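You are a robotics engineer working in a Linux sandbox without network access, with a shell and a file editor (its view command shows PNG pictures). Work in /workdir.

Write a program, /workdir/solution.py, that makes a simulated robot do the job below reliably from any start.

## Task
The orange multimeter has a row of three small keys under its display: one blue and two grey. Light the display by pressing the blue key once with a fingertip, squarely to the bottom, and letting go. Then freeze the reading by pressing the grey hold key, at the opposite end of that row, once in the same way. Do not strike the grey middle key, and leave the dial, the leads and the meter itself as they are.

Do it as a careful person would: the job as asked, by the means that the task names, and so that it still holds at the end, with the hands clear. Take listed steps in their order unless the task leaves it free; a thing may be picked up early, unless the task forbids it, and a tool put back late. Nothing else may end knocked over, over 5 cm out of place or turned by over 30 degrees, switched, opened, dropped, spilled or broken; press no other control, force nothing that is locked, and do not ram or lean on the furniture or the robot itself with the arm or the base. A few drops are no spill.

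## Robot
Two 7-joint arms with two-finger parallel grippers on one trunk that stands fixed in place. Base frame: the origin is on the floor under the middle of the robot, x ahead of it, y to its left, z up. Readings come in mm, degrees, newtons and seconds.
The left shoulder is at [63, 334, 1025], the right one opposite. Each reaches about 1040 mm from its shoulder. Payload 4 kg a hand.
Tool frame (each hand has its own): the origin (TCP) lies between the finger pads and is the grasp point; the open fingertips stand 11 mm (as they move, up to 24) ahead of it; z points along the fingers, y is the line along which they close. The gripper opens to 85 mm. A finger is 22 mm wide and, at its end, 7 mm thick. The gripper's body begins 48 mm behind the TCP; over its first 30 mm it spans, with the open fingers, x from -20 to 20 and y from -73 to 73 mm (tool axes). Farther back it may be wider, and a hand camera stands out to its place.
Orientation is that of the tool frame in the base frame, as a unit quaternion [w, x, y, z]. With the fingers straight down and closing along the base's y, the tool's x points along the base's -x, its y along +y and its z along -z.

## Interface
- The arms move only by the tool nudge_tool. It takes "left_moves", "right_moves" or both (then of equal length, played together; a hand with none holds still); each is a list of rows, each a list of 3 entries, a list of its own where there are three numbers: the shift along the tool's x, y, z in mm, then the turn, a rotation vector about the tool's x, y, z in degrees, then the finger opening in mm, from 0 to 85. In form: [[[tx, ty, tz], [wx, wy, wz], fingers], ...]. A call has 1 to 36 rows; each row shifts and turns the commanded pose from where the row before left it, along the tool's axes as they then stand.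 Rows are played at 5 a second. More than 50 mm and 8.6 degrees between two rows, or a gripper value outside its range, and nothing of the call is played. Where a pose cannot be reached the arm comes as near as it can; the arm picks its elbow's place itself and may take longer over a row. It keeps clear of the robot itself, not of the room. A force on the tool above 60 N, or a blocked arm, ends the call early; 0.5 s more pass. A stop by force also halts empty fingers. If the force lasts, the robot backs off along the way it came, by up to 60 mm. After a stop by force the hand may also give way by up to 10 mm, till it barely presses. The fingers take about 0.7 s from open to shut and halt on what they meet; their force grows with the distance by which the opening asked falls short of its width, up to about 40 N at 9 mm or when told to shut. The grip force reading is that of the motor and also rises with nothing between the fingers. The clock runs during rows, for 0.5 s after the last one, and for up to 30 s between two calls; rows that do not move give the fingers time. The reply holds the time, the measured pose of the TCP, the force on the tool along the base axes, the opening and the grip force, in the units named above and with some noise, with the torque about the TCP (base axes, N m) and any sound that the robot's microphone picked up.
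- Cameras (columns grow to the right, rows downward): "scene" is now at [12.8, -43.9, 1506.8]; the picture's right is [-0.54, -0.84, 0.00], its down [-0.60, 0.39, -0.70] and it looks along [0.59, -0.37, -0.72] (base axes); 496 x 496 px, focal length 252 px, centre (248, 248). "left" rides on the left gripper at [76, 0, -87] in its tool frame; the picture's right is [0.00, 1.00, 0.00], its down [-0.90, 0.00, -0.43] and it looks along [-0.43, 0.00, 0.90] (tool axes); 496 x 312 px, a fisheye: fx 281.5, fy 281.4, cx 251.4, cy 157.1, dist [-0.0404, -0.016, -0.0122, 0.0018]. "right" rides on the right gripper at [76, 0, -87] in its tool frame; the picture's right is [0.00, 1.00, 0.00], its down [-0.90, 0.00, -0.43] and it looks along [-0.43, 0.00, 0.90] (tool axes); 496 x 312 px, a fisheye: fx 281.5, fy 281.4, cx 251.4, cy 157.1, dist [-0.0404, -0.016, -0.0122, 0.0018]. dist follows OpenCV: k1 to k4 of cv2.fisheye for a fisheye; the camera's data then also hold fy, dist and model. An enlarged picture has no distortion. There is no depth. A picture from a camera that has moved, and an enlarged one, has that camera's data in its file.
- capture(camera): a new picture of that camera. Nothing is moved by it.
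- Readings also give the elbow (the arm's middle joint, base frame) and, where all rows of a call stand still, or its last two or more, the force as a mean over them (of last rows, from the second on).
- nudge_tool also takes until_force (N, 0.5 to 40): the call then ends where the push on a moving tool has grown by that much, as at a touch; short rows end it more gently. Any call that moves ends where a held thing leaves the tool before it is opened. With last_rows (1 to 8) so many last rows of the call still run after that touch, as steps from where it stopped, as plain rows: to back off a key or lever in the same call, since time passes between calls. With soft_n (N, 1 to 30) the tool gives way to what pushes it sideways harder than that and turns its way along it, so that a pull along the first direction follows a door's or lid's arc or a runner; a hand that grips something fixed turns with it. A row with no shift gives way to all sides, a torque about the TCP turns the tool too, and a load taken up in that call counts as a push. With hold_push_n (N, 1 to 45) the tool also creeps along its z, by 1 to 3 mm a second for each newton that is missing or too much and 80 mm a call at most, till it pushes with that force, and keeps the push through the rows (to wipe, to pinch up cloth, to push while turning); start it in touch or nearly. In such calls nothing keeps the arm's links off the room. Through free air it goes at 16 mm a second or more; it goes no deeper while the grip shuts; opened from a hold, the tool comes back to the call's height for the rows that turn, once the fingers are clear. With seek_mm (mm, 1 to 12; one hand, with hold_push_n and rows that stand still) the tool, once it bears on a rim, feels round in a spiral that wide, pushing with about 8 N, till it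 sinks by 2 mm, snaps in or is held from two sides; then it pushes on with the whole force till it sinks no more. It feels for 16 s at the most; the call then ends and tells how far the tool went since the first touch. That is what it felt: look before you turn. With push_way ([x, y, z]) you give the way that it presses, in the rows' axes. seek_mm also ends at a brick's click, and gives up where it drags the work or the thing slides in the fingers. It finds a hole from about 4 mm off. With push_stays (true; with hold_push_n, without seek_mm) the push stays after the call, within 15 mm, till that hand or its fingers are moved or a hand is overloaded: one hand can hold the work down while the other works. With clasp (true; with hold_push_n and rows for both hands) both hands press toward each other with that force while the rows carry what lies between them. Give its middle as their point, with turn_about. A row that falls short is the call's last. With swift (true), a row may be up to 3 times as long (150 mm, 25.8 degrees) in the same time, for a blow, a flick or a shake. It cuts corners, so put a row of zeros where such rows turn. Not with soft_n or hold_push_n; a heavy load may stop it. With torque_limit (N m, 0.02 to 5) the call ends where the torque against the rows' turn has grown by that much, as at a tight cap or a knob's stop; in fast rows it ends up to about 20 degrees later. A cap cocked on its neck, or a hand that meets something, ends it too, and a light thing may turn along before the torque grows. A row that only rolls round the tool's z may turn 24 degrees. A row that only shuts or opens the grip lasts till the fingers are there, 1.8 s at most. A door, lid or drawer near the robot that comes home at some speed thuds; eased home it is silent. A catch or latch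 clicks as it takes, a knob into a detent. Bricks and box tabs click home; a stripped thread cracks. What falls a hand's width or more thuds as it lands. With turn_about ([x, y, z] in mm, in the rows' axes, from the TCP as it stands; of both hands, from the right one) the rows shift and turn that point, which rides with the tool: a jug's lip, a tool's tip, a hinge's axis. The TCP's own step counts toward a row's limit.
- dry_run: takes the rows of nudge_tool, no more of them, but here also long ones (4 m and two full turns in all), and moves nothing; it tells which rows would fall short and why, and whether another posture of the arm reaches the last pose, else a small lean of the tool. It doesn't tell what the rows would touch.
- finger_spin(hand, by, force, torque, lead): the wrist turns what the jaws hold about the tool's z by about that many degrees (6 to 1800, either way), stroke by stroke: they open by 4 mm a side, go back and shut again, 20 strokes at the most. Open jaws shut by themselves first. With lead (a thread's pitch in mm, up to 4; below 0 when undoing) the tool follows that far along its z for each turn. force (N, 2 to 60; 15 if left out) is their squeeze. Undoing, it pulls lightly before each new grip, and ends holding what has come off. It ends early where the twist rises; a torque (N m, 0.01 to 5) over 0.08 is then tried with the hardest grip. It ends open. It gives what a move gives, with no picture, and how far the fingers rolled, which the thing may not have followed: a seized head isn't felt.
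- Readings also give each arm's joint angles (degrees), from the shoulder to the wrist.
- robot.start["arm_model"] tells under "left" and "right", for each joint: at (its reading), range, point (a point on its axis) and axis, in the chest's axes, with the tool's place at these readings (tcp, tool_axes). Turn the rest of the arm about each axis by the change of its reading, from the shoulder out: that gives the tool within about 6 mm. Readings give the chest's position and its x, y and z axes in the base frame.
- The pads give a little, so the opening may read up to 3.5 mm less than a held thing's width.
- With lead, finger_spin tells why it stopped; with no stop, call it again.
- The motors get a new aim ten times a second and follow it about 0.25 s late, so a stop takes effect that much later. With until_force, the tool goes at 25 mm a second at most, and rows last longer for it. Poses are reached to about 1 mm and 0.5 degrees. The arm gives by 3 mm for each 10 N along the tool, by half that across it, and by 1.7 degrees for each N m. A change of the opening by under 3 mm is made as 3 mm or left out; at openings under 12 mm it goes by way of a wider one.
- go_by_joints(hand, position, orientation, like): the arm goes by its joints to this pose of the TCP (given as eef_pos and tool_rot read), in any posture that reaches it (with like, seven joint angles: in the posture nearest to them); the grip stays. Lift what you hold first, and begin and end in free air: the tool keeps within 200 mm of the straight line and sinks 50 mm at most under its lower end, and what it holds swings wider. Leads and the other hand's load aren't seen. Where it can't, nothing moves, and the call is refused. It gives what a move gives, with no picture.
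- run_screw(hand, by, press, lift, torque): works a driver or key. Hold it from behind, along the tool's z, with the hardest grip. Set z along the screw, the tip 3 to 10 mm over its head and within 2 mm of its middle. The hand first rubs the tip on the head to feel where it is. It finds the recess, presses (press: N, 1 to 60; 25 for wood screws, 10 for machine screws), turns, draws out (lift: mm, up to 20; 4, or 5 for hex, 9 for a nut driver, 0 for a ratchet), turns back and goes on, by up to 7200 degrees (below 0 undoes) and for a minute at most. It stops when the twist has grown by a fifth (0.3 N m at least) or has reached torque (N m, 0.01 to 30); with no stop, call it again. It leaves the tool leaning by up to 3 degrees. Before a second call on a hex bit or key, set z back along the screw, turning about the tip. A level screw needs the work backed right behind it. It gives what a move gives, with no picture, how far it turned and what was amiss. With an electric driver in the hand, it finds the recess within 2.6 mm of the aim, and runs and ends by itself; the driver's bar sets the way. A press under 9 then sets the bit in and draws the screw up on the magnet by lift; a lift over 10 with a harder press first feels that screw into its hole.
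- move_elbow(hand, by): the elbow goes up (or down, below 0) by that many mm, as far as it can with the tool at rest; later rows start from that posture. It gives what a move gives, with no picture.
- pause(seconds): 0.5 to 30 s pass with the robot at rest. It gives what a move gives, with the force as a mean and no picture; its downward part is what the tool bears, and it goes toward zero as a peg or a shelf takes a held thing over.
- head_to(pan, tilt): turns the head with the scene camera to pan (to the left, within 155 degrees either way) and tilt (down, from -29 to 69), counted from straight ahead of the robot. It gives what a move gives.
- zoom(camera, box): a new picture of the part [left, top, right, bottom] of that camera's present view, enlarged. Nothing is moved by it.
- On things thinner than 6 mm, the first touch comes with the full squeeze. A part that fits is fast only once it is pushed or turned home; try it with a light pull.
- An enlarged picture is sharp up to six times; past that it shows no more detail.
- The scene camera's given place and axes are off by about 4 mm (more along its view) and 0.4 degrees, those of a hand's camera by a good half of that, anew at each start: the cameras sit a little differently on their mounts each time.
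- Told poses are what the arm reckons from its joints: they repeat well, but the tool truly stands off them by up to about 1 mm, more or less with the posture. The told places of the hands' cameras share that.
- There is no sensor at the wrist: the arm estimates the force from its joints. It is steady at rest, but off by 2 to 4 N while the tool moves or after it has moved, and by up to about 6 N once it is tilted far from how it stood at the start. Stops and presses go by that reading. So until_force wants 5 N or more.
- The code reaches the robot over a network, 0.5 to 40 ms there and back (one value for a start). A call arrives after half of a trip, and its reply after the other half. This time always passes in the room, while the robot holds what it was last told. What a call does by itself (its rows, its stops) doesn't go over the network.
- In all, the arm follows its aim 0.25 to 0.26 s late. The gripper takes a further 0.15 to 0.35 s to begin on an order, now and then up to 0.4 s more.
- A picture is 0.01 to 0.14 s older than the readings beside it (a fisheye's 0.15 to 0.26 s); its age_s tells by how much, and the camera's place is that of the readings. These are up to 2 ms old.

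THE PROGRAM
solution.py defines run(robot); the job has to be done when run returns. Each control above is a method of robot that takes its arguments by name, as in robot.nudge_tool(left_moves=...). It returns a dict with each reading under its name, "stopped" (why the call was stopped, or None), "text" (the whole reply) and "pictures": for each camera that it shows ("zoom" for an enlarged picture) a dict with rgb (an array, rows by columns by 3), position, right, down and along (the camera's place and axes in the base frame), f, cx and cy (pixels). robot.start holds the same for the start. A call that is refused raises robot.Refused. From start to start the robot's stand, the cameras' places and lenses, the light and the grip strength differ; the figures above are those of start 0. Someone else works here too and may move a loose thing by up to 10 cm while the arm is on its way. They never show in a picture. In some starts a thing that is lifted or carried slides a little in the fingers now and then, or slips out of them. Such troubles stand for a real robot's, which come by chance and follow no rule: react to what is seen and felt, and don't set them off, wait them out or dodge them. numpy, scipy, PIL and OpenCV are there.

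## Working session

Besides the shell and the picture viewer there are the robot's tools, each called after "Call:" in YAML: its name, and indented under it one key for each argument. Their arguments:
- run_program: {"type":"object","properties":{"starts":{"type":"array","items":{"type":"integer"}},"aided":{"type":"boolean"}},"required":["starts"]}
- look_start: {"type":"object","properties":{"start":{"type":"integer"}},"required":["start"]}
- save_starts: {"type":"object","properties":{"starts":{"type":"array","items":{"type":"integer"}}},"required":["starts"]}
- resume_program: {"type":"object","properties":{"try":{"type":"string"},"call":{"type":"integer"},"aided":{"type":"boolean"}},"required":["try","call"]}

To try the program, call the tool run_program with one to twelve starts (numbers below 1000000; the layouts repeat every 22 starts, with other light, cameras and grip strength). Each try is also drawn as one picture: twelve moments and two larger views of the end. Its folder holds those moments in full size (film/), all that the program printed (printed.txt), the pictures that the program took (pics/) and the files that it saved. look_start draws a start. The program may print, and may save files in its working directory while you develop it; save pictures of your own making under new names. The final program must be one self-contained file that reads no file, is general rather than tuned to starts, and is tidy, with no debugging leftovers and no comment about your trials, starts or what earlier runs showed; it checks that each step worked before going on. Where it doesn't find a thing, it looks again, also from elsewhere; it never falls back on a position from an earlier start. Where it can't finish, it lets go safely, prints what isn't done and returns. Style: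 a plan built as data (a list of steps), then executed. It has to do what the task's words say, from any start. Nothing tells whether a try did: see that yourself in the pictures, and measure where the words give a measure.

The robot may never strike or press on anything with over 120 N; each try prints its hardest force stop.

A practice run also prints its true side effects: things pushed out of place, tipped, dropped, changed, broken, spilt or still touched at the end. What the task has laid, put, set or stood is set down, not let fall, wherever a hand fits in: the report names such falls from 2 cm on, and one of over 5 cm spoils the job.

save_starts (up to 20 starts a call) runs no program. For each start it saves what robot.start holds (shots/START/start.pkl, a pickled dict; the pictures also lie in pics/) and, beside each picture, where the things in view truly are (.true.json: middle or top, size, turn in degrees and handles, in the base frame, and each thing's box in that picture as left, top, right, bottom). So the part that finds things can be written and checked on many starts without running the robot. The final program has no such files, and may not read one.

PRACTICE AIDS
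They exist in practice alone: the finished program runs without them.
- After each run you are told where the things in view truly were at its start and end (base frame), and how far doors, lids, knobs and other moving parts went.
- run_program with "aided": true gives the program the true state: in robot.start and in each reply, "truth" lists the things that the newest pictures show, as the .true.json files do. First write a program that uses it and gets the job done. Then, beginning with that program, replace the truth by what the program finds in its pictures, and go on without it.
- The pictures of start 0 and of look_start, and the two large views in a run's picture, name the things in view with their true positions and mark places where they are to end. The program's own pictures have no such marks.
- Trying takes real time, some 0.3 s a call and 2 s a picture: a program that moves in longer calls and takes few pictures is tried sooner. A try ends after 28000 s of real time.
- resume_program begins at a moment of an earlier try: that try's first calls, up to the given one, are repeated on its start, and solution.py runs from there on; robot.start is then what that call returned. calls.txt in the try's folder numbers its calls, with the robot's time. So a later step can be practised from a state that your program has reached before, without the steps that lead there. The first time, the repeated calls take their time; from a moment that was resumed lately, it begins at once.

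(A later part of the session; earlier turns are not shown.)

Call:
run_program:
  starts: [101,102,103,104,105,106,107,108,109,110,111,112]
  aided: false

```text
start 101: the program ran to its end; ended at 43 s after 34 calls; force stops 0; side effects: none; picture: runs/015_start101/film.png
truly, at the start (base frame, mm): multimeter light key middle [596.0, -325.0, 881.0], slid to -0.0 (shut 0.0, open 2.0); multimeter hold key middle [629.0, -290.0, 881.0], slid to -0.0 (shut 0.0, open 2.0); multimeter max key middle [612.0, -307.0, 881.0], slid to -0.0 (shut 0.0, open 2.0); backlight strip middle [645.0, 46.0, 804.0], turned -90.0 degrees; backlight strip middle [645.0, 14.0, 804.0], turned -90.0 degrees; backlight strip middle [645.0, -18.0, 804.0], turned -90.0 degrees; backlight strip middle [645.0, 78.0, 804.0], turned -90.0 degrees; backlight strip middle [645.0, -50.0, 804.0], turned -90.0 degrees; power board mains plug middle [484.0, 216.0, 824.0], turned -90.0 degrees; backlight strip middle [645.0, -82.0, 804.0], turned -90.0 degrees; backlight strip middle [645.0, -114.0, 804.0], turned -90.0 degrees; lid middle [723.0, -454.0, 1055.0], turned -150.0 degrees; red lead plug middle [528.0, -266.0, 843.0], turned -133.0 degrees; red test probe middle [459.0, -351.0, 786.0], turned 95.0 degrees; multimeter dial middle [578.0, -275.0, 857.0], turned to 45.0 degrees (shut 0.0, open 135.0); black lead plug middle [541.0, -253.0, 843.0], turned -133.0 degrees
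truly, at the end (base frame, mm): multimeter light key middle [596.0, -325.0, 880.0], slid to -0.0 (shut 0.0, open 2.0); multimeter hold key middle [629.0, -289.0, 880.0], slid to -0.0 (shut 0.0, open 2.0); multimeter max key middle [612.0, -307.0, 880.0], slid to -0.0 (shut 0.0, open 2.0); multimeter dial middle [578.0, -275.0, 857.0], turned to 45.0 degrees (shut 0.0, open 135.0); multimeter middle [612.0, -307.0, 853.0], turned -133.0 degrees; black lead plug middle [540.0, -252.0, 843.0], turned -133.0 degrees; red lead plug middle [528.0, -266.0, 843.0], turned -133.0 degrees; lid middle [723.0, -454.0, 1055.0], turned -150.0 degrees; water bottle middle [723.0, -454.0, 976.0], turned -150.0 degrees; grey spare lead middle [557.0, -393.0, 782.0]; black spare lead middle [688.0, -212.0, 782.0]; red test probe middle [459.0, -351.0, 786.0], turned 95.0 degrees; backlight strip middle [645.0, -114.0, 804.0], turned -90.0 degrees; black test probe middle [422.0, -202.0, 786.0], turned 21.0 degrees; black power adapter middle [604.0, -449.0, 794.0], turned -84.0 degrees; adapter cord middle [746.0, -352.0, 800.0]
truly, parts that move: multimeter light key slides from 0 (shut) to 2 (open) mm: -0 at the start, -0 to 1.5 on the way, -0 at the end; multimeter hold key slides from 0 (shut) to 2 (open) mm: -0 at the start, -0 to 1.5 on the way, -0 at the end; multimeter max key slides from 0 (shut) to 2 (open) mm: -0 at the start, -0 to -0 on the way, -0 at the end; multimeter dial turns from 0 (shut) to 135 (open) degrees: 45 at the start, 45 to 45 on the way, 45 at the end
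Pressed the blue key; clicks heard: 1.
Pressed the hold key; clicks heard: 1.
Done: the display is lit, the hold key has been pressed and the hand is clear.

start 102: the program ran to its end; ended at 46 s after 34 calls; force stops 0; side effects: none; picture: runs/015_start102/film.png
truly, at the start (base frame, mm): multimeter light key middle [646.0, -325.0, 881.0], slid to -0.0 (shut 0.0, open 2.0); multimeter hold key middle [679.0, -290.0, 881.0], slid to -0.0 (shut 0.0, open 2.0); multimeter max key middle [662.0, -307.0, 881.0], slid to -0.0 (shut 0.0, open 2.0); power board mains plug middle [534.0, 216.0, 824.0], turned -90.0 degrees; backlight strip middle [695.0, 46.0, 804.0], turned -90.0 degrees; backlight strip middle [695.0, 14.0, 804.0], turned -90.0 degrees; backlight strip middle [695.0, -18.0, 804.0], turned -90.0 degrees; backlight strip middle [695.0, 78.0, 804.0], turned -90.0 degrees; black test probe middle [472.0, -202.0, 786.0], turned 21.0 degrees; red test probe middle [509.0, -351.0, 786.0], turned 95.0 degrees; backlight strip middle [695.0, -50.0, 804.0], turned -90.0 degrees; red lead plug middle [578.0, -266.0, 843.0], turned -133.0 degrees; backlight strip middle [695.0, -82.0, 804.0], turned -90.0 degrees; red test lead middle [403.0, -385.0, 728.0]; black lead plug middle [591.0, -253.0, 843.0], turned -133.0 degrees; backlight strip middle [695.0, -114.0, 804.0], turned -90.0 degrees
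truly, at the end (base frame, mm): multimeter light key middle [646.0, -325.0, 880.0], slid to -0.0 (shut 0.0, open 2.0); multimeter hold key middle [679.0, -289.0, 880.0], slid to -0.0 (shut 0.0, open 2.0); multimeter max key middle [662.0, -307.0, 880.0], slid to -0.0 (shut 0.0, open 2.0); multimeter dial middle [628.0, -275.0, 857.0], turned to 45.0 degrees (shut 0.0, open 135.0); multimeter middle [662.0, -307.0, 853.0], turned -133.0 degrees; black lead plug middle [590.0, -252.0, 843.0], turned -133.0 degrees; red lead plug middle [578.0, -266.0, 843.0], turned -133.0 degrees; lid middle [773.0, -454.0, 1055.0], turned -150.0 degrees; water bottle middle [773.0, -454.0, 976.0], turned -150.0 degrees; grey spare lead middle [607.0, -393.0, 782.0]; black spare lead middle [738.0, -212.0, 782.0]; power board mains plug middle [534.0, 216.0, 824.0], turned -90.0 degrees; red test probe middle [509.0, -351.0, 786.0], turned 95.0 degrees; backlight strip middle [695.0, -114.0, 804.0], turned -90.0 degrees; black test probe middle [472.0, -202.0, 786.0], turned 21.0 degrees; black power adapter middle [654.0, -449.0, 794.0], turned -84.0 degrees
truly, parts that move: multimeter light key slides from 0 (shut) to 2 (open) mm: -0 at the start, -0 to 1.5 on the way, -0 at the end; multimeter hold key slides from 0 (shut) to 2 (open) mm: -0 at the start, -0 to 1.5 on the way, -0 at the end; multimeter max key slides from 0 (shut) to 2 (open) mm: -0 at the start, -0 to -0 on the way, -0 at the end; multimeter dial turns from 0 (shut) to 135 (open) degrees: 45 at the start, 45 to 45 on the way, 45 at the end
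Pressed the blue key; clicks heard: 1.
Pressed the hold key; clicks heard: 1.
Done: the display is lit, the hold key has been pressed and the hand is clear.

start 103: the program ran to its end; ended at 46 s after 34 calls; force stops 0; side effects: none; picture: runs/015_start103/film.png
truly, at the start (base frame, mm): multimeter light key middle [646.0, -325.0, 881.0], slid to -0.0 (shut 0.0, open 2.0); multimeter hold key middle [679.0, -290.0, 881.0], slid to -0.0 (shut 0.0, open 2.0); multimeter max key middle [662.0, -307.0, 881.0], slid to -0.0 (shut 0.0, open 2.0); red test probe middle [509.0, -352.0, 786.0], turned 95.0 degrees; black test probe middle [471.0, -202.0, 786.0], turned 21.0 degrees; red test lead middle [403.0, -385.0, 728.0]; red lead plug middle [578.0, -266.0, 843.0], turned -133.0 degrees; black test lead middle [386.0, -269.0, 689.0]; multimeter dial middle [628.0, -275.0, 857.0], turned to 45.0 degrees (shut 0.0, open 135.0); power board mains plug middle [534.0, 216.0, 824.0], turned -90.0 degrees; grey spare lead middle [607.0, -393.0, 782.0]; multimeter middle [662.0, -308.0, 853.0], turned -133.0 degrees; backlight strip middle [695.0, 46.0, 804.0], turned -90.0 degrees; backlight strip middle [695.0, 14.0, 804.0], turned -90.0 degrees; backlight strip middle [695.0, 78.0, 804.0], turned -90.0 degrees; backlight strip middle [695.0, -18.0, 804.0], turned -90.0 degrees
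truly, at the end (base frame, mm): multimeter light key middle [646.0, -325.0, 880.0], slid to -0.0 (shut 0.0, open 2.0); multimeter hold key middle [679.0, -290.0, 880.0], slid to -0.0 (shut 0.0, open 2.0); multimeter max key middle [662.0, -307.0, 880.0], slid to -0.0 (shut 0.0, open 2.0); multimeter dial middle [628.0, -275.0, 857.0], turned to 45.0 degrees (shut 0.0, open 135.0); multimeter middle [662.0, -307.0, 853.0], turned -133.0 degrees; black lead plug middle [590.0, -253.0, 843.0], turned -133.0 degrees; red lead plug middle [578.0, -266.0, 843.0], turned -133.0 degrees; lid middle [773.0, -454.0, 1055.0], turned -150.0 degrees; water bottle middle [773.0, -454.0, 976.0], turned -150.0 degrees; grey spare lead middle [607.0, -393.0, 782.0]; black spare lead middle [738.0, -213.0, 782.0]; red test probe middle [509.0, -352.0, 786.0], turned 95.0 degrees; backlight strip middle [695.0, -114.0, 804.0], turned -90.0 degrees; black test probe middle [471.0, -202.0, 786.0], turned 21.0 degrees; black power adapter middle [654.0, -450.0, 794.0], turned -84.0 degrees; adapter cord middle [796.0, -352.0, 800.0]
truly, parts that move: multimeter light key slides from 0 (shut) to 2 (open) mm: -0 at the start, -0 to 1.5 on the way, -0 at the end; multimeter hold key slides from 0 (shut) to 2 (open) mm: -0 at the start, -0 to 1.5 on the way, -0 at the end; multimeter max key slides from 0 (shut) to 2 (open) mm: -0 at the start, -0 to -0 on the way, -0 at the end; multimeter dial turns from 0 (shut) to 135 (open) degrees: 45 at the start, 45 to 45 on the way, 45 at the end; multimeter tilt stand turns from 0 (shut) to 45 (open) degrees: -0 at the start, -0 to -0 on the way, -0 at the end
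Pressed the blue key; clicks heard: 1.
Pressed the hold key; clicks heard: 1.
Done: the display is lit, the hold key has been pressed and the hand is clear.

start 104: the program ran to its end; ended at 45 s after 38 calls; force stops 0; side effects: none; picture: runs/015_start104/film.png
truly, at the start (base frame, mm): multimeter light key middle [646.0, -325.0, 881.0], slid to -0.0 (shut 0.0, open 2.0); multimeter hold key middle [679.0, -290.0, 881.0], slid to -0.0 (shut 0.0, open 2.0); multimeter max key middle [662.0, -307.0, 881.0], slid to -0.0 (shut 0.0, open 2.0); black test probe middle [472.0, -202.0, 786.0], turned 21.0 degrees; power board mains plug middle [534.0, 216.0, 824.0], turned -90.0 degrees; red test probe middle [509.0, -351.0, 786.0], turned 95.0 degrees; multimeter dial middle [628.0, -275.0, 857.0], turned to 45.0 degrees (shut 0.0, open 135.0); lid middle [773.0, -454.0, 1055.0], turned -150.0 degrees; backlight strip middle [695.0, -18.0, 804.0], turned -90.0 degrees; backlight strip middle [695.0, 14.0, 804.0], turned -90.0 degrees; backlight strip middle [695.0, -50.0, 804.0], turned -90.0 degrees; backlight strip middle [695.0, 46.0, 804.0], turned -90.0 degrees; backlight strip middle [695.0, -82.0, 804.0], turned -90.0 degrees; multimeter middle [662.0, -307.0, 853.0], turned -133.0 degrees; red test lead middle [403.0, -385.0, 728.0]; backlight strip middle [695.0, 78.0, 804.0], turned -90.0 degrees
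truly, at the end (base frame, mm): multimeter light key middle [646.0, -325.0, 881.0], slid to -0.0 (shut 0.0, open 2.0); multimeter hold key middle [679.0, -290.0, 880.0], slid to -0.0 (shut 0.0, open 2.0); multimeter max key middle [662.0, -307.0, 881.0], slid to -0.0 (shut 0.0, open 2.0); multimeter dial middle [628.0, -275.0, 857.0], turned to 45.0 degrees (shut 0.0, open 135.0); multimeter middle [662.0, -307.0, 853.0], turned -133.0 degrees; black lead plug middle [590.0, -253.0, 843.0], turned -133.0 degrees; red lead plug middle [578.0, -266.0, 843.0], turned -133.0 degrees; water bottle middle [773.0, -454.0, 976.0], turned -150.0 degrees; grey spare lead middle [607.0, -393.0, 782.0]; black spare lead middle [738.0, -212.0, 782.0]; red test probe middle [509.0, -351.0, 786.0], turned 95.0 degrees; backlight strip middle [695.0, -114.0, 804.0], turned -90.0 degrees; power board mains plug middle [534.0, 216.0, 824.0], turned -90.0 degrees; black test probe middle [472.0, -202.0, 786.0], turned 21.0 degrees; black power adapter middle [654.0, -449.0, 794.0], turned -84.0 degrees; adapter cord middle [796.0, -352.0, 800.0]
truly, parts that move: multimeter light key slides from 0 (shut) to 2 (open) mm: -0 at the start, -0 to 1.5 on the way, -0 at the end; multimeter hold key slides from 0 (shut) to 2 (open) mm: -0 at the start, -0 to 1.5 on the way, -0 at the end; multimeter max key slides from 0 (shut) to 2 (open) mm: -0 at the start, -0 to -0 on the way, -0 at the end; multimeter dial turns from 0 (shut) to 135 (open) degrees: 45 at the start, 45 to 45 on the way, 45 at the end; multimeter tilt stand turns from 0 (shut) to 45 (open) degrees: -0 at the start, -0 to -0 on the way, -0 at the end
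Pressed the blue key; clicks heard: 1.
Pressed the hold key; clicks heard: 1.
Done: the display is lit, the hold key has been pressed and the hand is clear.

start 105: the program ran to its end; ended at 44 s after 34 calls; force stops 0; side effects: none; picture: runs/015_start105/film.png
truly, at the start (base frame, mm): multimeter light key middle [646.0, -325.0, 881.0], slid to -0.0 (shut 0.0, open 2.0); multimeter hold key middle [679.0, -290.0, 881.0], slid to -0.0 (shut 0.0, open 2.0); multimeter max key middle [662.0, -307.0, 881.0], slid to -0.0 (shut 0.0, open 2.0); red lead plug middle [578.0, -266.0, 843.0], turned -133.0 degrees; red test probe middle [509.0, -352.0, 786.0], turned 95.0 degrees; black lead plug middle [591.0, -253.0, 843.0], turned -133.0 degrees; multimeter dial middle [628.0, -275.0, 857.0], turned to 45.0 degrees (shut 0.0, open 135.0); multimeter middle [662.0, -308.0, 853.0], turned -133.0 degrees; lid middle [773.0, -454.0, 1055.0], turned -150.0 degrees; grey spare lead middle [607.0, -393.0, 782.0]; black test probe middle [471.0, -202.0, 786.0], turned 21.0 degrees; water bottle middle [773.0, -454.0, 976.0], turned -150.0 degrees; red test lead middle [403.0, -385.0, 728.0]; black power adapter middle [654.0, -450.0, 794.0], turned -84.0 degrees; power board mains plug middle [534.0, 216.0, 824.0], turned -90.0 degrees; hanging cord plug middle [749.0, -411.0, 857.0], turned 180.0 degrees
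truly, at the end (base frame, mm): multimeter light key middle [646.0, -325.0, 881.0], slid to -0.0 (shut 0.0, open 2.0); multimeter hold key middle [679.0, -290.0, 880.0], slid to -0.0 (shut 0.0, open 2.0); multimeter max key middle [662.0, -307.0, 881.0], slid to -0.0 (shut 0.0, open 2.0); multimeter dial middle [628.0, -275.0, 857.0], turned to 45.0 degrees (shut 0.0, open 135.0); multimeter middle [662.0, -307.0, 853.0], turned -133.0 degrees; black lead plug middle [590.0, -253.0, 843.0], turned -133.0 degrees; red lead plug middle [578.0, -266.0, 843.0], turned -133.0 degrees; lid middle [773.0, -454.0, 1055.0], turned -150.0 degrees; water bottle middle [773.0, -454.0, 976.0], turned -150.0 degrees; grey spare lead middle [607.0, -393.0, 782.0]; black spare lead middle [738.0, -213.0, 782.0]; red test probe middle [509.0, -352.0, 786.0], turned 95.0 degrees; backlight strip middle [695.0, -114.0, 804.0], turned -90.0 degrees; black test probe middle [471.0, -202.0, 786.0], turned 21.0 degrees; black power adapter middle [654.0, -450.0, 794.0], turned -84.0 degrees; adapter cord middle [796.0, -352.0, 800.0]
truly, parts that move: multimeter light key slides from 0 (shut) to 2 (open) mm: -0 at the start, -0 to 1.5 on the way, -0 at the end; multimeter hold key slides from 0 (shut) to 2 (open) mm: -0 at the start, -0 to 1.5 on the way, -0 at the end; multimeter max key slides from 0 (shut) to 2 (open) mm: -0 at the start, -0 to -0 on the way, -0 at the end; multimeter dial turns from 0 (shut) to 135 (open) degrees: 45 at the start, 45 to 45 on the way, 45 at the end; multimeter tilt stand turns from 0 (shut) to 45 (open) degrees: -0 at the start, -0 to -0 on the way, -0 at the end
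Pressed the blue key; clicks heard: 1.
Pressed the hold key; clicks heard: 1.
Done: the display is lit, the hold key has been pressed and the hand is clear.

start 106: the program ran to its end; ended at 45 s after 34 calls; force stops 0; side effects: none; picture: runs/015_start106/film.png
truly, at the start (base frame, mm): multimeter light key middle [646.0, -325.0, 881.0], slid to -0.0 (shut 0.0, open 2.0); multimeter hold key middle [679.0, -290.0, 881.0], slid to -0.0 (shut 0.0, open 2.0); multimeter max key middle [662.0, -307.0, 881.0], slid to -0.0 (shut 0.0, open 2.0); black test probe middle [472.0, -202.0, 786.0], turned 21.0 degrees; red lead plug middle [578.0, -266.0, 843.0], turned -133.0 degrees; red test probe middle [509.0, -351.0, 786.0], turned 95.0 degrees; red test lead middle [403.0, -385.0, 728.0]; multimeter dial middle [628.0, -275.0, 857.0], turned to 45.0 degrees (shut 0.0, open 135.0); black test lead middle [386.0, -269.0, 689.0]; multimeter middle [662.0, -307.0, 853.0], turned -133.0 degrees; grey spare lead middle [607.0, -393.0, 782.0]; power board mains plug middle [534.0, 216.0, 824.0], turned -90.0 degrees; black power adapter middle [654.0, -449.0, 794.0], turned -84.0 degrees; backlight strip middle [695.0, -18.0, 804.0], turned -90.0 degrees; backlight strip middle [695.0, -50.0, 804.0], turned -90.0 degrees; backlight strip middle [695.0, -82.0, 804.0], turned -90.0 degrees
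truly, at the end (base frame, mm): multimeter light key middle [646.0, -325.0, 881.0], slid to -0.0 (shut 0.0, open 2.0); multimeter hold key middle [679.0, -290.0, 881.0], slid to -0.0 (shut 0.0, open 2.0); multimeter max key middle [662.0, -307.0, 881.0], slid to -0.0 (shut 0.0, open 2.0); multimeter dial middle [628.0, -275.0, 857.0], turned to 45.0 degrees (shut 0.0, open 135.0); multimeter middle [662.0, -307.0, 853.0], turned -133.0 degrees; black lead plug middle [591.0, -253.0, 843.0], turned -133.0 degrees; red lead plug middle [578.0, -266.0, 843.0], turned -133.0 degrees; water bottle middle [773.0, -454.0, 976.0], turned -150.0 degrees; grey spare lead middle [607.0, -393.0, 782.0]; black spare lead middle [738.0, -212.0, 782.0]; red test probe middle [509.0, -351.0, 786.0], turned 95.0 degrees; backlight strip middle [695.0, -114.0, 804.0], turned -90.0 degrees; black test probe middle [472.0, -202.0, 786.0], turned 21.0 degrees; black power adapter middle [654.0, -449.0, 794.0], turned -84.0 degrees; adapter cord middle [796.0, -352.0, 800.0]; backlight strip middle [695.0, -82.0, 804.0], turned -90.0 degrees
truly, parts that move: multimeter light key slides from 0 (shut) to 2 (open) mm: -0 at the start, -0 to 1.5 on the way, -0 at the end; multimeter hold key slides from 0 (shut) to 2 (open) mm: -0 at the start, -0 to 1.5 on the way, -0 at the end; multimeter max key slides from 0 (shut) to 2 (open) mm: -0 at the start, -0 to -0 on the way, -0 at the end; multimeter dial turns from 0 (shut) to 135 (open) degrees: 45 at the start, 45 to 45 on the way, 45 at the end
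Pressed the blue key; clicks heard: 1.
Pressed the hold key; clicks heard: 1.
Done: the display is lit, the hold key has been pressed and the hand is clear.

start 107: the program ran to its end; ended at 49 s after 35 calls; force stops 0; side effects: none; picture: runs/015_start107/film.png
truly, at the start (base frame, mm): multimeter light key middle [646.0, -325.0, 881.0], slid to -0.0 (shut 0.0, open 2.0); multimeter hold key middle [679.0, -290.0, 881.0], slid to -0.0 (shut 0.0, open 2.0); multimeter max key middle [662.0, -307.0, 881.0], slid to -0.0 (shut 0.0, open 2.0); power board mains plug middle [534.0, 216.0, 824.0], turned -90.0 degrees; backlight strip middle [695.0, 46.0, 804.0], turned -90.0 degrees; backlight strip middle [695.0, 14.0, 804.0], turned -90.0 degrees; backlight strip middle [695.0, -18.0, 804.0], turned -90.0 degrees; backlight strip middle [695.0, 78.0, 804.0], turned -90.0 degrees; backlight strip middle [695.0, -50.0, 804.0], turned -90.0 degrees; backlight strip middle [695.0, -82.0, 804.0], turned -90.0 degrees; backlight strip middle [695.0, -114.0, 804.0], turned -90.0 degrees; black lead plug middle [591.0, -253.0, 843.0], turned -133.0 degrees; red lead plug middle [578.0, -266.0, 843.0], turned -133.0 degrees; black test probe middle [471.0, -202.0, 786.0], turned 21.0 degrees; multimeter dial middle [628.0, -275.0, 857.0], turned to 45.0 degrees (shut 0.0, open 135.0); brown power board middle [648.0, 285.0, 823.0], turned -90.0 degrees
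truly, at the end (base frame, mm): multimeter light key middle [646.0, -325.0, 881.0], slid to -0.0 (shut 0.0, open 2.0); multimeter hold key middle [679.0, -290.0, 880.0], slid to -0.0 (shut 0.0, open 2.0); multimeter max key middle [662.0, -307.0, 880.0], slid to -0.0 (shut 0.0, open 2.0); multimeter dial middle [628.0, -275.0, 857.0], turned to 45.0 degrees (shut 0.0, open 135.0); multimeter middle [662.0, -307.0, 853.0], turned -133.0 degrees; black lead plug middle [590.0, -253.0, 843.0], turned -133.0 degrees; red lead plug middle [578.0, -266.0, 843.0], turned -133.0 degrees; lid middle [773.0, -454.0, 1055.0], turned -150.0 degrees; water bottle middle [773.0, -454.0, 976.0], turned -150.0 degrees; power board mains plug middle [534.0, 216.0, 824.0], turned -90.0 degrees; grey spare lead middle [607.0, -393.0, 782.0]; black spare lead middle [738.0, -213.0, 782.0]; red test probe middle [509.0, -352.0, 786.0], turned 95.0 degrees; backlight strip middle [695.0, -114.0, 804.0], turned -90.0 degrees; black test probe middle [471.0, -202.0, 786.0], turned 21.0 degrees; black power adapter middle [654.0, -450.0, 794.0], turned -84.0 degrees
truly, parts that move: multimeter light key slides from 0 (shut) to 2 (open) mm: -0 at the start, -0 to 1.5 on the way, -0 at the end; multimeter hold key slides from 0 (shut) to 2 (open) mm: -0 at the start, -0 to 1.5 on the way, -0 at the end; multimeter max key slides from 0 (shut) to 2 (open) mm: -0 at the start, -0 to -0 on the way, -0 at the end; multimeter dial turns from 0 (shut) to 135 (open) degrees: 45 at the start, 45 to 45 on the way, 45 at the end; multimeter tilt stand turns from 0 (shut) to 45 (open) degrees: -0 at the start, -0 to -0 on the way, -0 at the end
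Pressed the blue key; clicks heard: 1.
Pressed the hold key; clicks heard: 1.
Done: the display is lit, the hold key has been pressed and the hand is clear.

start 108: the program ran to its end; ended at 42 s after 35 calls; force stops 0; side effects: none; picture: runs/015_start108/film.png
truly, at the start (base frame, mm): multimeter light key middle [646.0, -325.0, 881.0], slid to -0.0 (shut 0.0, open 2.0); multimeter hold key middle [679.0, -290.0, 881.0], slid to -0.0 (shut 0.0, open 2.0); multimeter max key middle [662.0, -307.0, 881.0], slid to -0.0 (shut 0.0, open 2.0); black test probe middle [471.0, -202.0, 786.0], turned 21.0 degrees; red test probe middle [509.0, -352.0, 786.0], turned 95.0 degrees; multimeter dial middle [628.0, -275.0, 857.0], turned to 45.0 degrees (shut 0.0, open 135.0); multimeter middle [662.0, -308.0, 853.0], turned -133.0 degrees; red test lead middle [403.0, -385.0, 728.0]; backlight strip middle [695.0, 46.0, 804.0], turned -90.0 degrees; backlight strip middle [695.0, 14.0, 804.0], turned -90.0 degrees; backlight strip middle [695.0, -18.0, 804.0], turned -90.0 degrees; backlight strip middle [695.0, 78.0, 804.0], turned -90.0 degrees; backlight strip middle [695.0, -50.0, 804.0], turned -90.0 degrees
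truly, at the end (base frame, mm): multimeter light key middle [646.0, -325.0, 880.0], slid to -0.0 (shut 0.0, open 2.0); multimeter hold key middle [679.0, -289.0, 880.0], slid to -0.0 (shut 0.0, open 2.0); multimeter max key middle [662.0, -307.0, 880.0], slid to -0.0 (shut 0.0, open 2.0); multimeter dial middle [628.0, -275.0, 857.0], turned to 45.0 degrees (shut 0.0, open 135.0); multimeter middle [662.0, -307.0, 853.0], turned -133.0 degrees; black lead plug middle [590.0, -253.0, 843.0], turned -133.0 degrees; red lead plug middle [578.0, -266.0, 843.0], turned -133.0 degrees; lid middle [773.0, -454.0, 1055.0], turned -150.0 degrees; water bottle middle [773.0, -454.0, 976.0], turned -150.0 degrees; grey spare lead middle [607.0, -393.0, 782.0]; black spare lead middle [738.0, -213.0, 782.0]; red test probe middle [509.0, -352.0, 786.0], turned 95.0 degrees; backlight strip middle [695.0, -114.0, 804.0], turned -90.0 degrees; black test probe middle [471.0, -202.0, 786.0], turned 21.0 degrees; black power adapter middle [654.0, -450.0, 794.0], turned -84.0 degrees; adapter cord middle [796.0, -352.0, 800.0]
truly, parts that move: multimeter light key slides from 0 (shut) to 2 (open) mm: -0 at the start, -0 to 1.5 on the way, -0 at the end; multimeter hold key slides from 0 (shut) to 2 (open) mm: -0 at the start, -0 to 1.5 on the way, -0 at the end; multimeter max key slides from 0 (shut) to 2 (open) mm: -0 at the start, -0 to -0 on the way, -0 at the end; multimeter dial turns from 0 (shut) to 135 (open) degrees: 45 at the start, 45 to 45 on the way, 45 at the end
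Pressed the blue key; clicks heard: 1.
Pressed the hold key; clicks heard: 1.
Done: the display is lit, the hold key has been pressed and the hand is clear.

start 109: the program ran to its end; ended at 45 s after 35 calls; force stops 0; side effects: none; picture: runs/015_start109/film.png
truly, at the start (base frame, mm): multimeter light key middle [646.0, -325.0, 881.0], slid to -0.0 (shut 0.0, open 2.0); multimeter hold key middle [679.0, -290.0, 881.0], slid to -0.0 (shut 0.0, open 2.0); multimeter max key middle [662.0, -307.0, 881.0], slid to -0.0 (shut 0.0, open 2.0); power board mains plug middle [534.0, 216.0, 824.0], turned -90.0 degrees; backlight strip middle [695.0, 46.0, 804.0], turned -90.0 degrees; backlight strip middle [695.0, 78.0, 804.0], turned -90.0 degrees; backlight strip middle [695.0, 14.0, 804.0], turned -90.0 degrees; backlight strip middle [695.0, -18.0, 804.0], turned -90.0 degrees; backlight strip middle [695.0, -50.0, 804.0], turned -90.0 degrees; backlight strip middle [695.0, -82.0, 804.0], turned -90.0 degrees; red lead plug middle [578.0, -266.0, 843.0], turned -133.0 degrees; backlight strip middle [695.0, -114.0, 804.0], turned -90.0 degrees; brown power board middle [648.0, 285.0, 823.0], turned -90.0 degrees; red test probe middle [509.0, -351.0, 786.0], turned 95.0 degrees; black lead plug middle [591.0, -253.0, 843.0], turned -133.0 degrees; multimeter dial middle [628.0, -275.0, 857.0], turned to 45.0 degrees (shut 0.0, open 135.0)
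truly, at the end (base frame, mm): multimeter light key middle [646.0, -325.0, 881.0], slid to -0.0 (shut 0.0, open 2.0); multimeter hold key middle [679.0, -290.0, 881.0], slid to -0.0 (shut 0.0, open 2.0); multimeter max key middle [662.0, -307.0, 881.0], slid to -0.0 (shut 0.0, open 2.0); multimeter dial middle [628.0, -275.0, 857.0], turned to 45.0 degrees (shut 0.0, open 135.0); multimeter middle [662.0, -307.0, 853.0], turned -133.0 degrees; black lead plug middle [590.0, -253.0, 843.0], turned -133.0 degrees; red lead plug middle [578.0, -266.0, 843.0], turned -133.0 degrees; lid middle [773.0, -454.0, 1055.0], turned -150.0 degrees; water bottle middle [773.0, -454.0, 976.0], turned -150.0 degrees; power board mains plug middle [534.0, 216.0, 824.0], turned -90.0 degrees; grey spare lead middle [607.0, -393.0, 782.0]; black spare lead middle [738.0, -212.0, 782.0]; red test probe middle [509.0, -352.0, 786.0], turned 95.0 degrees; backlight strip middle [695.0, -114.0, 804.0], turned -90.0 degrees; black test probe middle [472.0, -202.0, 786.0], turned 21.0 degrees; black power adapter middle [654.0, -449.0, 794.0], turned -84.0 degrees
truly, parts that move: multimeter light key slides from 0 (shut) to 2 (open) mm: -0 at the start, -0 to 1.5 on the way, -0 at the end; multimeter hold key slides from 0 (shut) to 2 (open) mm: -0 at the start, -0 to 1.5 on the way, -0 at the end; multimeter max key slides from 0 (shut) to 2 (open) mm: -0 at the start, -0 to -0 on the way, -0 at the end; multimeter dial turns from 0 (shut) to 135 (open) degrees: 45 at the start, 45 to 45 on the way, 45 at the end; multimeter tilt stand turns from 0 (shut) to 45 (open) degrees: -0 at the start, -0 to -0 on the way, -0 at the end
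Pressed the blue key; clicks heard: 1.
Pressed the hold key; clicks heard: 1.
Done: the display is lit, the hold key has been pressed and the hand is clear.

start 110: the program ran to its end; ended at 48 s after 34 calls; force stops 0; side effects: none; picture: runs/015_start110/film.png
truly, at the start (base frame, mm): multimeter light key middle [696.0, -375.0, 881.0], slid to -0.0 (shut 0.0, open 2.0); multimeter hold key middle [729.0, -340.0, 881.0], slid to -0.0 (shut 0.0, open 2.0); multimeter max key middle [712.0, -357.0, 881.0], slid to -0.0 (shut 0.0, open 2.0); power board mains plug middle [584.0, 166.0, 824.0], turned -90.0 degrees; backlight strip middle [745.0, 28.0, 804.0], turned -90.0 degrees; backlight strip middle [745.0, -4.0, 804.0], turned -90.0 degrees; backlight strip middle [745.0, -36.0, 804.0], turned -90.0 degrees; brown power board middle [698.0, 235.0, 823.0], turned -90.0 degrees; backlight strip middle [745.0, -68.0, 804.0], turned -90.0 degrees; backlight strip middle [745.0, -100.0, 804.0], turned -90.0 degrees; backlight strip middle [745.0, -132.0, 804.0], turned -90.0 degrees; panel flat cable middle [516.0, 335.0, 800.0], its own corners [[568.0, 358.0, 800.0], [468.0, 368.0, 799.0], [463.0, 312.0, 799.0], [563.0, 302.0, 800.0]], 100% lying open; backlight strip middle [745.0, -164.0, 804.0], turned -90.0 degrees; black test probe middle [522.0, -252.0, 786.0], turned 21.0 degrees; open television middle [723.0, 297.0, 796.0], turned -90.0 degrees; supply harness middle [761.0, 356.0, 878.0]
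truly, at the end (base frame, mm): multimeter light key middle [696.0, -375.0, 881.0], slid to -0.0 (shut 0.0, open 2.0); multimeter hold key middle [729.0, -340.0, 881.0], slid to -0.0 (shut 0.0, open 2.0); multimeter max key middle [712.0, -357.0, 881.0], slid to -0.0 (shut 0.0, open 2.0); multimeter dial middle [678.0, -325.0, 857.0], turned to 45.0 degrees (shut 0.0, open 135.0); multimeter middle [712.0, -357.0, 853.0], turned -133.0 degrees; black lead plug middle [641.0, -303.0, 843.0], turned -133.0 degrees; red lead plug middle [628.0, -316.0, 843.0], turned -133.0 degrees; lid middle [823.0, -504.0, 1055.0], turned -150.0 degrees; water bottle middle [823.0, -504.0, 976.0], turned -150.0 degrees; grey spare lead middle [657.0, -443.0, 782.0]; black spare lead middle [788.0, -262.0, 782.0]; power board mains plug middle [584.0, 166.0, 824.0], turned -90.0 degrees; red test probe middle [559.0, -401.0, 786.0], turned 95.0 degrees; backlight strip middle [745.0, -164.0, 804.0], turned -90.0 degrees; black test probe middle [522.0, -252.0, 786.0], turned 21.0 degrees; black power adapter middle [704.0, -499.0, 794.0], turned -84.0 degrees
truly, parts that move: multimeter light key slides from 0 (shut) to 2 (open) mm: -0 at the start, -0 to 1.5 on the way, -0 at the end; multimeter hold key slides from 0 (shut) to 2 (open) mm: -0 at the start, -0 to 1.5 on the way, -0 at the end; multimeter max key slides from 0 (shut) to 2 (open) mm: -0 at the start, -0 to -0 on the way, -0 at the end; multimeter dial turns from 0 (shut) to 135 (open) degrees: 45 at the start, 45 to 45 on the way, 45 at the end; multimeter tilt stand turns from 0 (shut) to 45 (open) degrees: -0 at the start, -0 to -0 on the way, -0 at the end
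Pressed the blue key; clicks heard: 1.
Pressed the hold key; clicks heard: 1.
Done: the display is lit, the hold key has been pressed and the hand is clear.

start 111: the program ran to its end; ended at 46 s after 34 calls; force stops 0; side effects: none; picture: runs/015_start111/film.png
truly, at the start (base frame, mm): multimeter light key middle [596.0, -325.0, 881.0], slid to -0.0 (shut 0.0, open 2.0); multimeter hold key middle [629.0, -290.0, 881.0], slid to -0.0 (shut 0.0, open 2.0); multimeter max key middle [612.0, -307.0, 881.0], slid to -0.0 (shut 0.0, open 2.0); red test probe middle [459.0, -352.0, 786.0], turned 95.0 degrees; red lead plug middle [528.0, -266.0, 843.0], turned -133.0 degrees; black test probe middle [421.0, -202.0, 786.0], turned 21.0 degrees; red test lead middle [353.0, -385.0, 728.0]; multimeter dial middle [578.0, -275.0, 857.0], turned to 45.0 degrees (shut 0.0, open 135.0); power board mains plug middle [484.0, 216.0, 824.0], turned -90.0 degrees; backlight strip middle [645.0, -18.0, 804.0], turned -90.0 degrees; backlight strip middle [645.0, 14.0, 804.0], turned -90.0 degrees; backlight strip middle [645.0, 46.0, 804.0], turned -90.0 degrees; backlight strip middle [645.0, -50.0, 804.0], turned -90.0 degrees; backlight strip middle [645.0, 78.0, 804.0], turned -90.0 degrees; backlight strip middle [645.0, -82.0, 804.0], turned -90.0 degrees; multimeter middle [612.0, -308.0, 853.0], turned -133.0 degrees
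truly, at the end (base frame, mm): multimeter light key middle [596.0, -325.0, 880.0], slid to -0.0 (shut 0.0, open 2.0); multimeter hold key middle [629.0, -290.0, 880.0], slid to -0.0 (shut 0.0, open 2.0); multimeter max key middle [612.0, -307.0, 880.0], slid to -0.0 (shut 0.0, open 2.0); multimeter dial middle [578.0, -275.0, 857.0], turned to 45.0 degrees (shut 0.0, open 135.0); multimeter middle [612.0, -307.0, 853.0], turned -133.0 degrees; black lead plug middle [540.0, -253.0, 843.0], turned -133.0 degrees; red lead plug middle [528.0, -266.0, 843.0], turned -133.0 degrees; lid middle [723.0, -454.0, 1055.0], turned -150.0 degrees; water bottle middle [723.0, -454.0, 976.0], turned -150.0 degrees; grey spare lead middle [557.0, -393.0, 782.0]; black spare lead middle [688.0, -213.0, 782.0]; red test probe middle [459.0, -352.0, 786.0], turned 95.0 degrees; backlight strip middle [645.0, -114.0, 804.0], turned -90.0 degrees; black test probe middle [421.0, -202.0, 786.0], turned 21.0 degrees; black power adapter middle [604.0, -450.0, 794.0], turned -84.0 degrees; adapter cord middle [746.0, -352.0, 800.0]
truly, parts that move: multimeter light key slides from 0 (shut) to 2 (open) mm: -0 at the start, -0 to 1.5 on the way, -0 at the end; multimeter hold key slides from 0 (shut) to 2 (open) mm: -0 at the start, -0 to 1.5 on the way, -0 at the end; multimeter max key slides from 0 (shut) to 2 (open) mm: -0 at the start, -0 to -0 on the way, -0 at the end; multimeter dial turns from 0 (shut) to 135 (open) degrees: 45 at the start, 45 to 45 on the way, 45 at the end
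Pressed the blue key; clicks heard: 1.
Pressed the hold key; clicks heard: 2.
Done: the display is lit, the hold key has been pressed and the hand is clear.

start 112: the program ran to its end; ended at 46 s after 34 calls; force stops 0; side effects: none; picture: runs/015_start112/film.png
truly, at the start (base frame, mm): multimeter light key middle [646.0, -325.0, 881.0], slid to -0.0 (shut 0.0, open 2.0); multimeter hold key middle [679.0, -290.0, 881.0], slid to -0.0 (shut 0.0, open 2.0); multimeter max key middle [662.0, -307.0, 881.0], slid to -0.0 (shut 0.0, open 2.0); red test probe middle [509.0, -351.0, 786.0], turned 95.0 degrees; black test probe middle [472.0, -202.0, 786.0], turned 21.0 degrees; red lead plug middle [578.0, -266.0, 843.0], turned -133.0 degrees; red test lead middle [403.0, -385.0, 728.0]; multimeter dial middle [628.0, -275.0, 857.0], turned to 45.0 degrees (shut 0.0, open 135.0); power board mains plug middle [534.0, 216.0, 824.0], turned -90.0 degrees; black test lead middle [386.0, -269.0, 689.0]; multimeter middle [662.0, -307.0, 853.0], turned -133.0 degrees; grey spare lead middle [607.0, -393.0, 782.0]; backlight strip middle [695.0, -18.0, 804.0], turned -90.0 degrees; backlight strip middle [695.0, 46.0, 804.0], turned -90.0 degrees; backlight strip middle [695.0, 14.0, 804.0], turned -90.0 degrees; backlight strip middle [695.0, -50.0, 804.0], turned -90.0 degrees
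truly, at the end (base frame, mm): multimeter light key middle [646.0, -325.0, 881.0], slid to -0.0 (shut 0.0, open 2.0); multimeter hold key middle [679.0, -290.0, 880.0], slid to -0.0 (shut 0.0, open 2.0); multimeter max key middle [662.0, -307.0, 880.0], slid to -0.0 (shut 0.0, open 2.0); multimeter dial middle [628.0, -275.0, 857.0], turned to 45.0 degrees (shut 0.0, open 135.0); multimeter middle [662.0, -307.0, 853.0], turned -133.0 degrees; black lead plug middle [590.0, -253.0, 843.0], turned -133.0 degrees; red lead plug middle [578.0, -266.0, 843.0], turned -133.0 degrees; lid middle [773.0, -454.0, 1055.0], turned -150.0 degrees; water bottle middle [773.0, -454.0, 976.0], turned -150.0 degrees; grey spare lead middle [607.0, -393.0, 782.0]; black spare lead middle [738.0, -212.0, 782.0]; red test probe middle [509.0, -351.0, 786.0], turned 95.0 degrees; backlight strip middle [695.0, -114.0, 804.0], turned -90.0 degrees; black test probe middle [472.0, -202.0, 786.0], turned 21.0 degrees; black power adapter middle [654.0, -449.0, 794.0], turned -84.0 degrees; adapter cord middle [796.0, -352.0, 800.0]
truly, parts that move: multimeter light key slides from 0 (shut) to 2 (open) mm: -0 at the start, -0 to 1.5 on the way, -0 at the end; multimeter hold key slides from 0 (shut) to 2 (open) mm: -0 at the start, -0 to 1.5 on the way, -0 at the end; multimeter max key slides from 0 (shut) to 2 (open) mm: -0 at the start, -0 to -0 on the way, -0 at the end; multimeter dial turns from 0 (shut) to 135 (open) degrees: 45 at the start, 45 to 45 on the way, 45 at the end
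Pressed the blue key; clicks heard: 1.
Pressed the hold key; clicks heard: 1.
Done: the display is lit, the hold key has been pressed and the hand is clear.
```

```bash
cd /workdir && md5sum solution.py dev/main.py && ls runs | tail -20 && ls runs/015_start111 runs/015_start111/pics && cat runs/015_start111/printed.txt && wc solution.py
```

```text
66f835cdd7363b3bf5fb00f9d2a6672f  solution.py
66f835cdd7363b3bf5fb00f9d2a6672f  dev/main.py
013_start22
013_start23
013_start3
013_start9
014_start16
014_start4
014_start5
014_start7
015_start101
015_start102
015_start103
015_start104
015_start105
015_start106
015_start107
015_start108
015_start109
015_start110
015_start111
015_start112
runs/015_start111:
calls.txt
film
film.png
pics
printed.txt
solution.py

runs/015_start111/pics:
000_left.json
000_left.png
000_right.json
000_right.png
000_scene.json
000_scene.png
001_left.json
001_left.png
002_zoom.json
002_zoom.png
009_right.json
009_right.png
010_zoom.json
010_zoom.png
011_right.json
011_right.png
012_zoom.json
012_zoom.png
014_right.json
014_right.png
015_zoom.json
015_zoom.png
018_right.json
018_right.png
019_zoom.json
019_zoom.png
024_right.json
024_right.png
025_zoom.json
025_zoom.png
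026_right.json
026_right.png
027_zoom.json
027_zoom.png
029_right.json
029_right.png
030_zoom.json
030_zoom.png
033_right.json
033_right.png
034_zoom.json
034_zoom.png
039_right.json
039_right.png
040_zoom.json
040_zoom.png
Pressed the blue key; clicks heard: 1.
Pressed the hold key; clicks heard: 2.
Done: the display is lit, the hold key has been pressed and the hand is clear.
  598  3041 25837 solution.py
```

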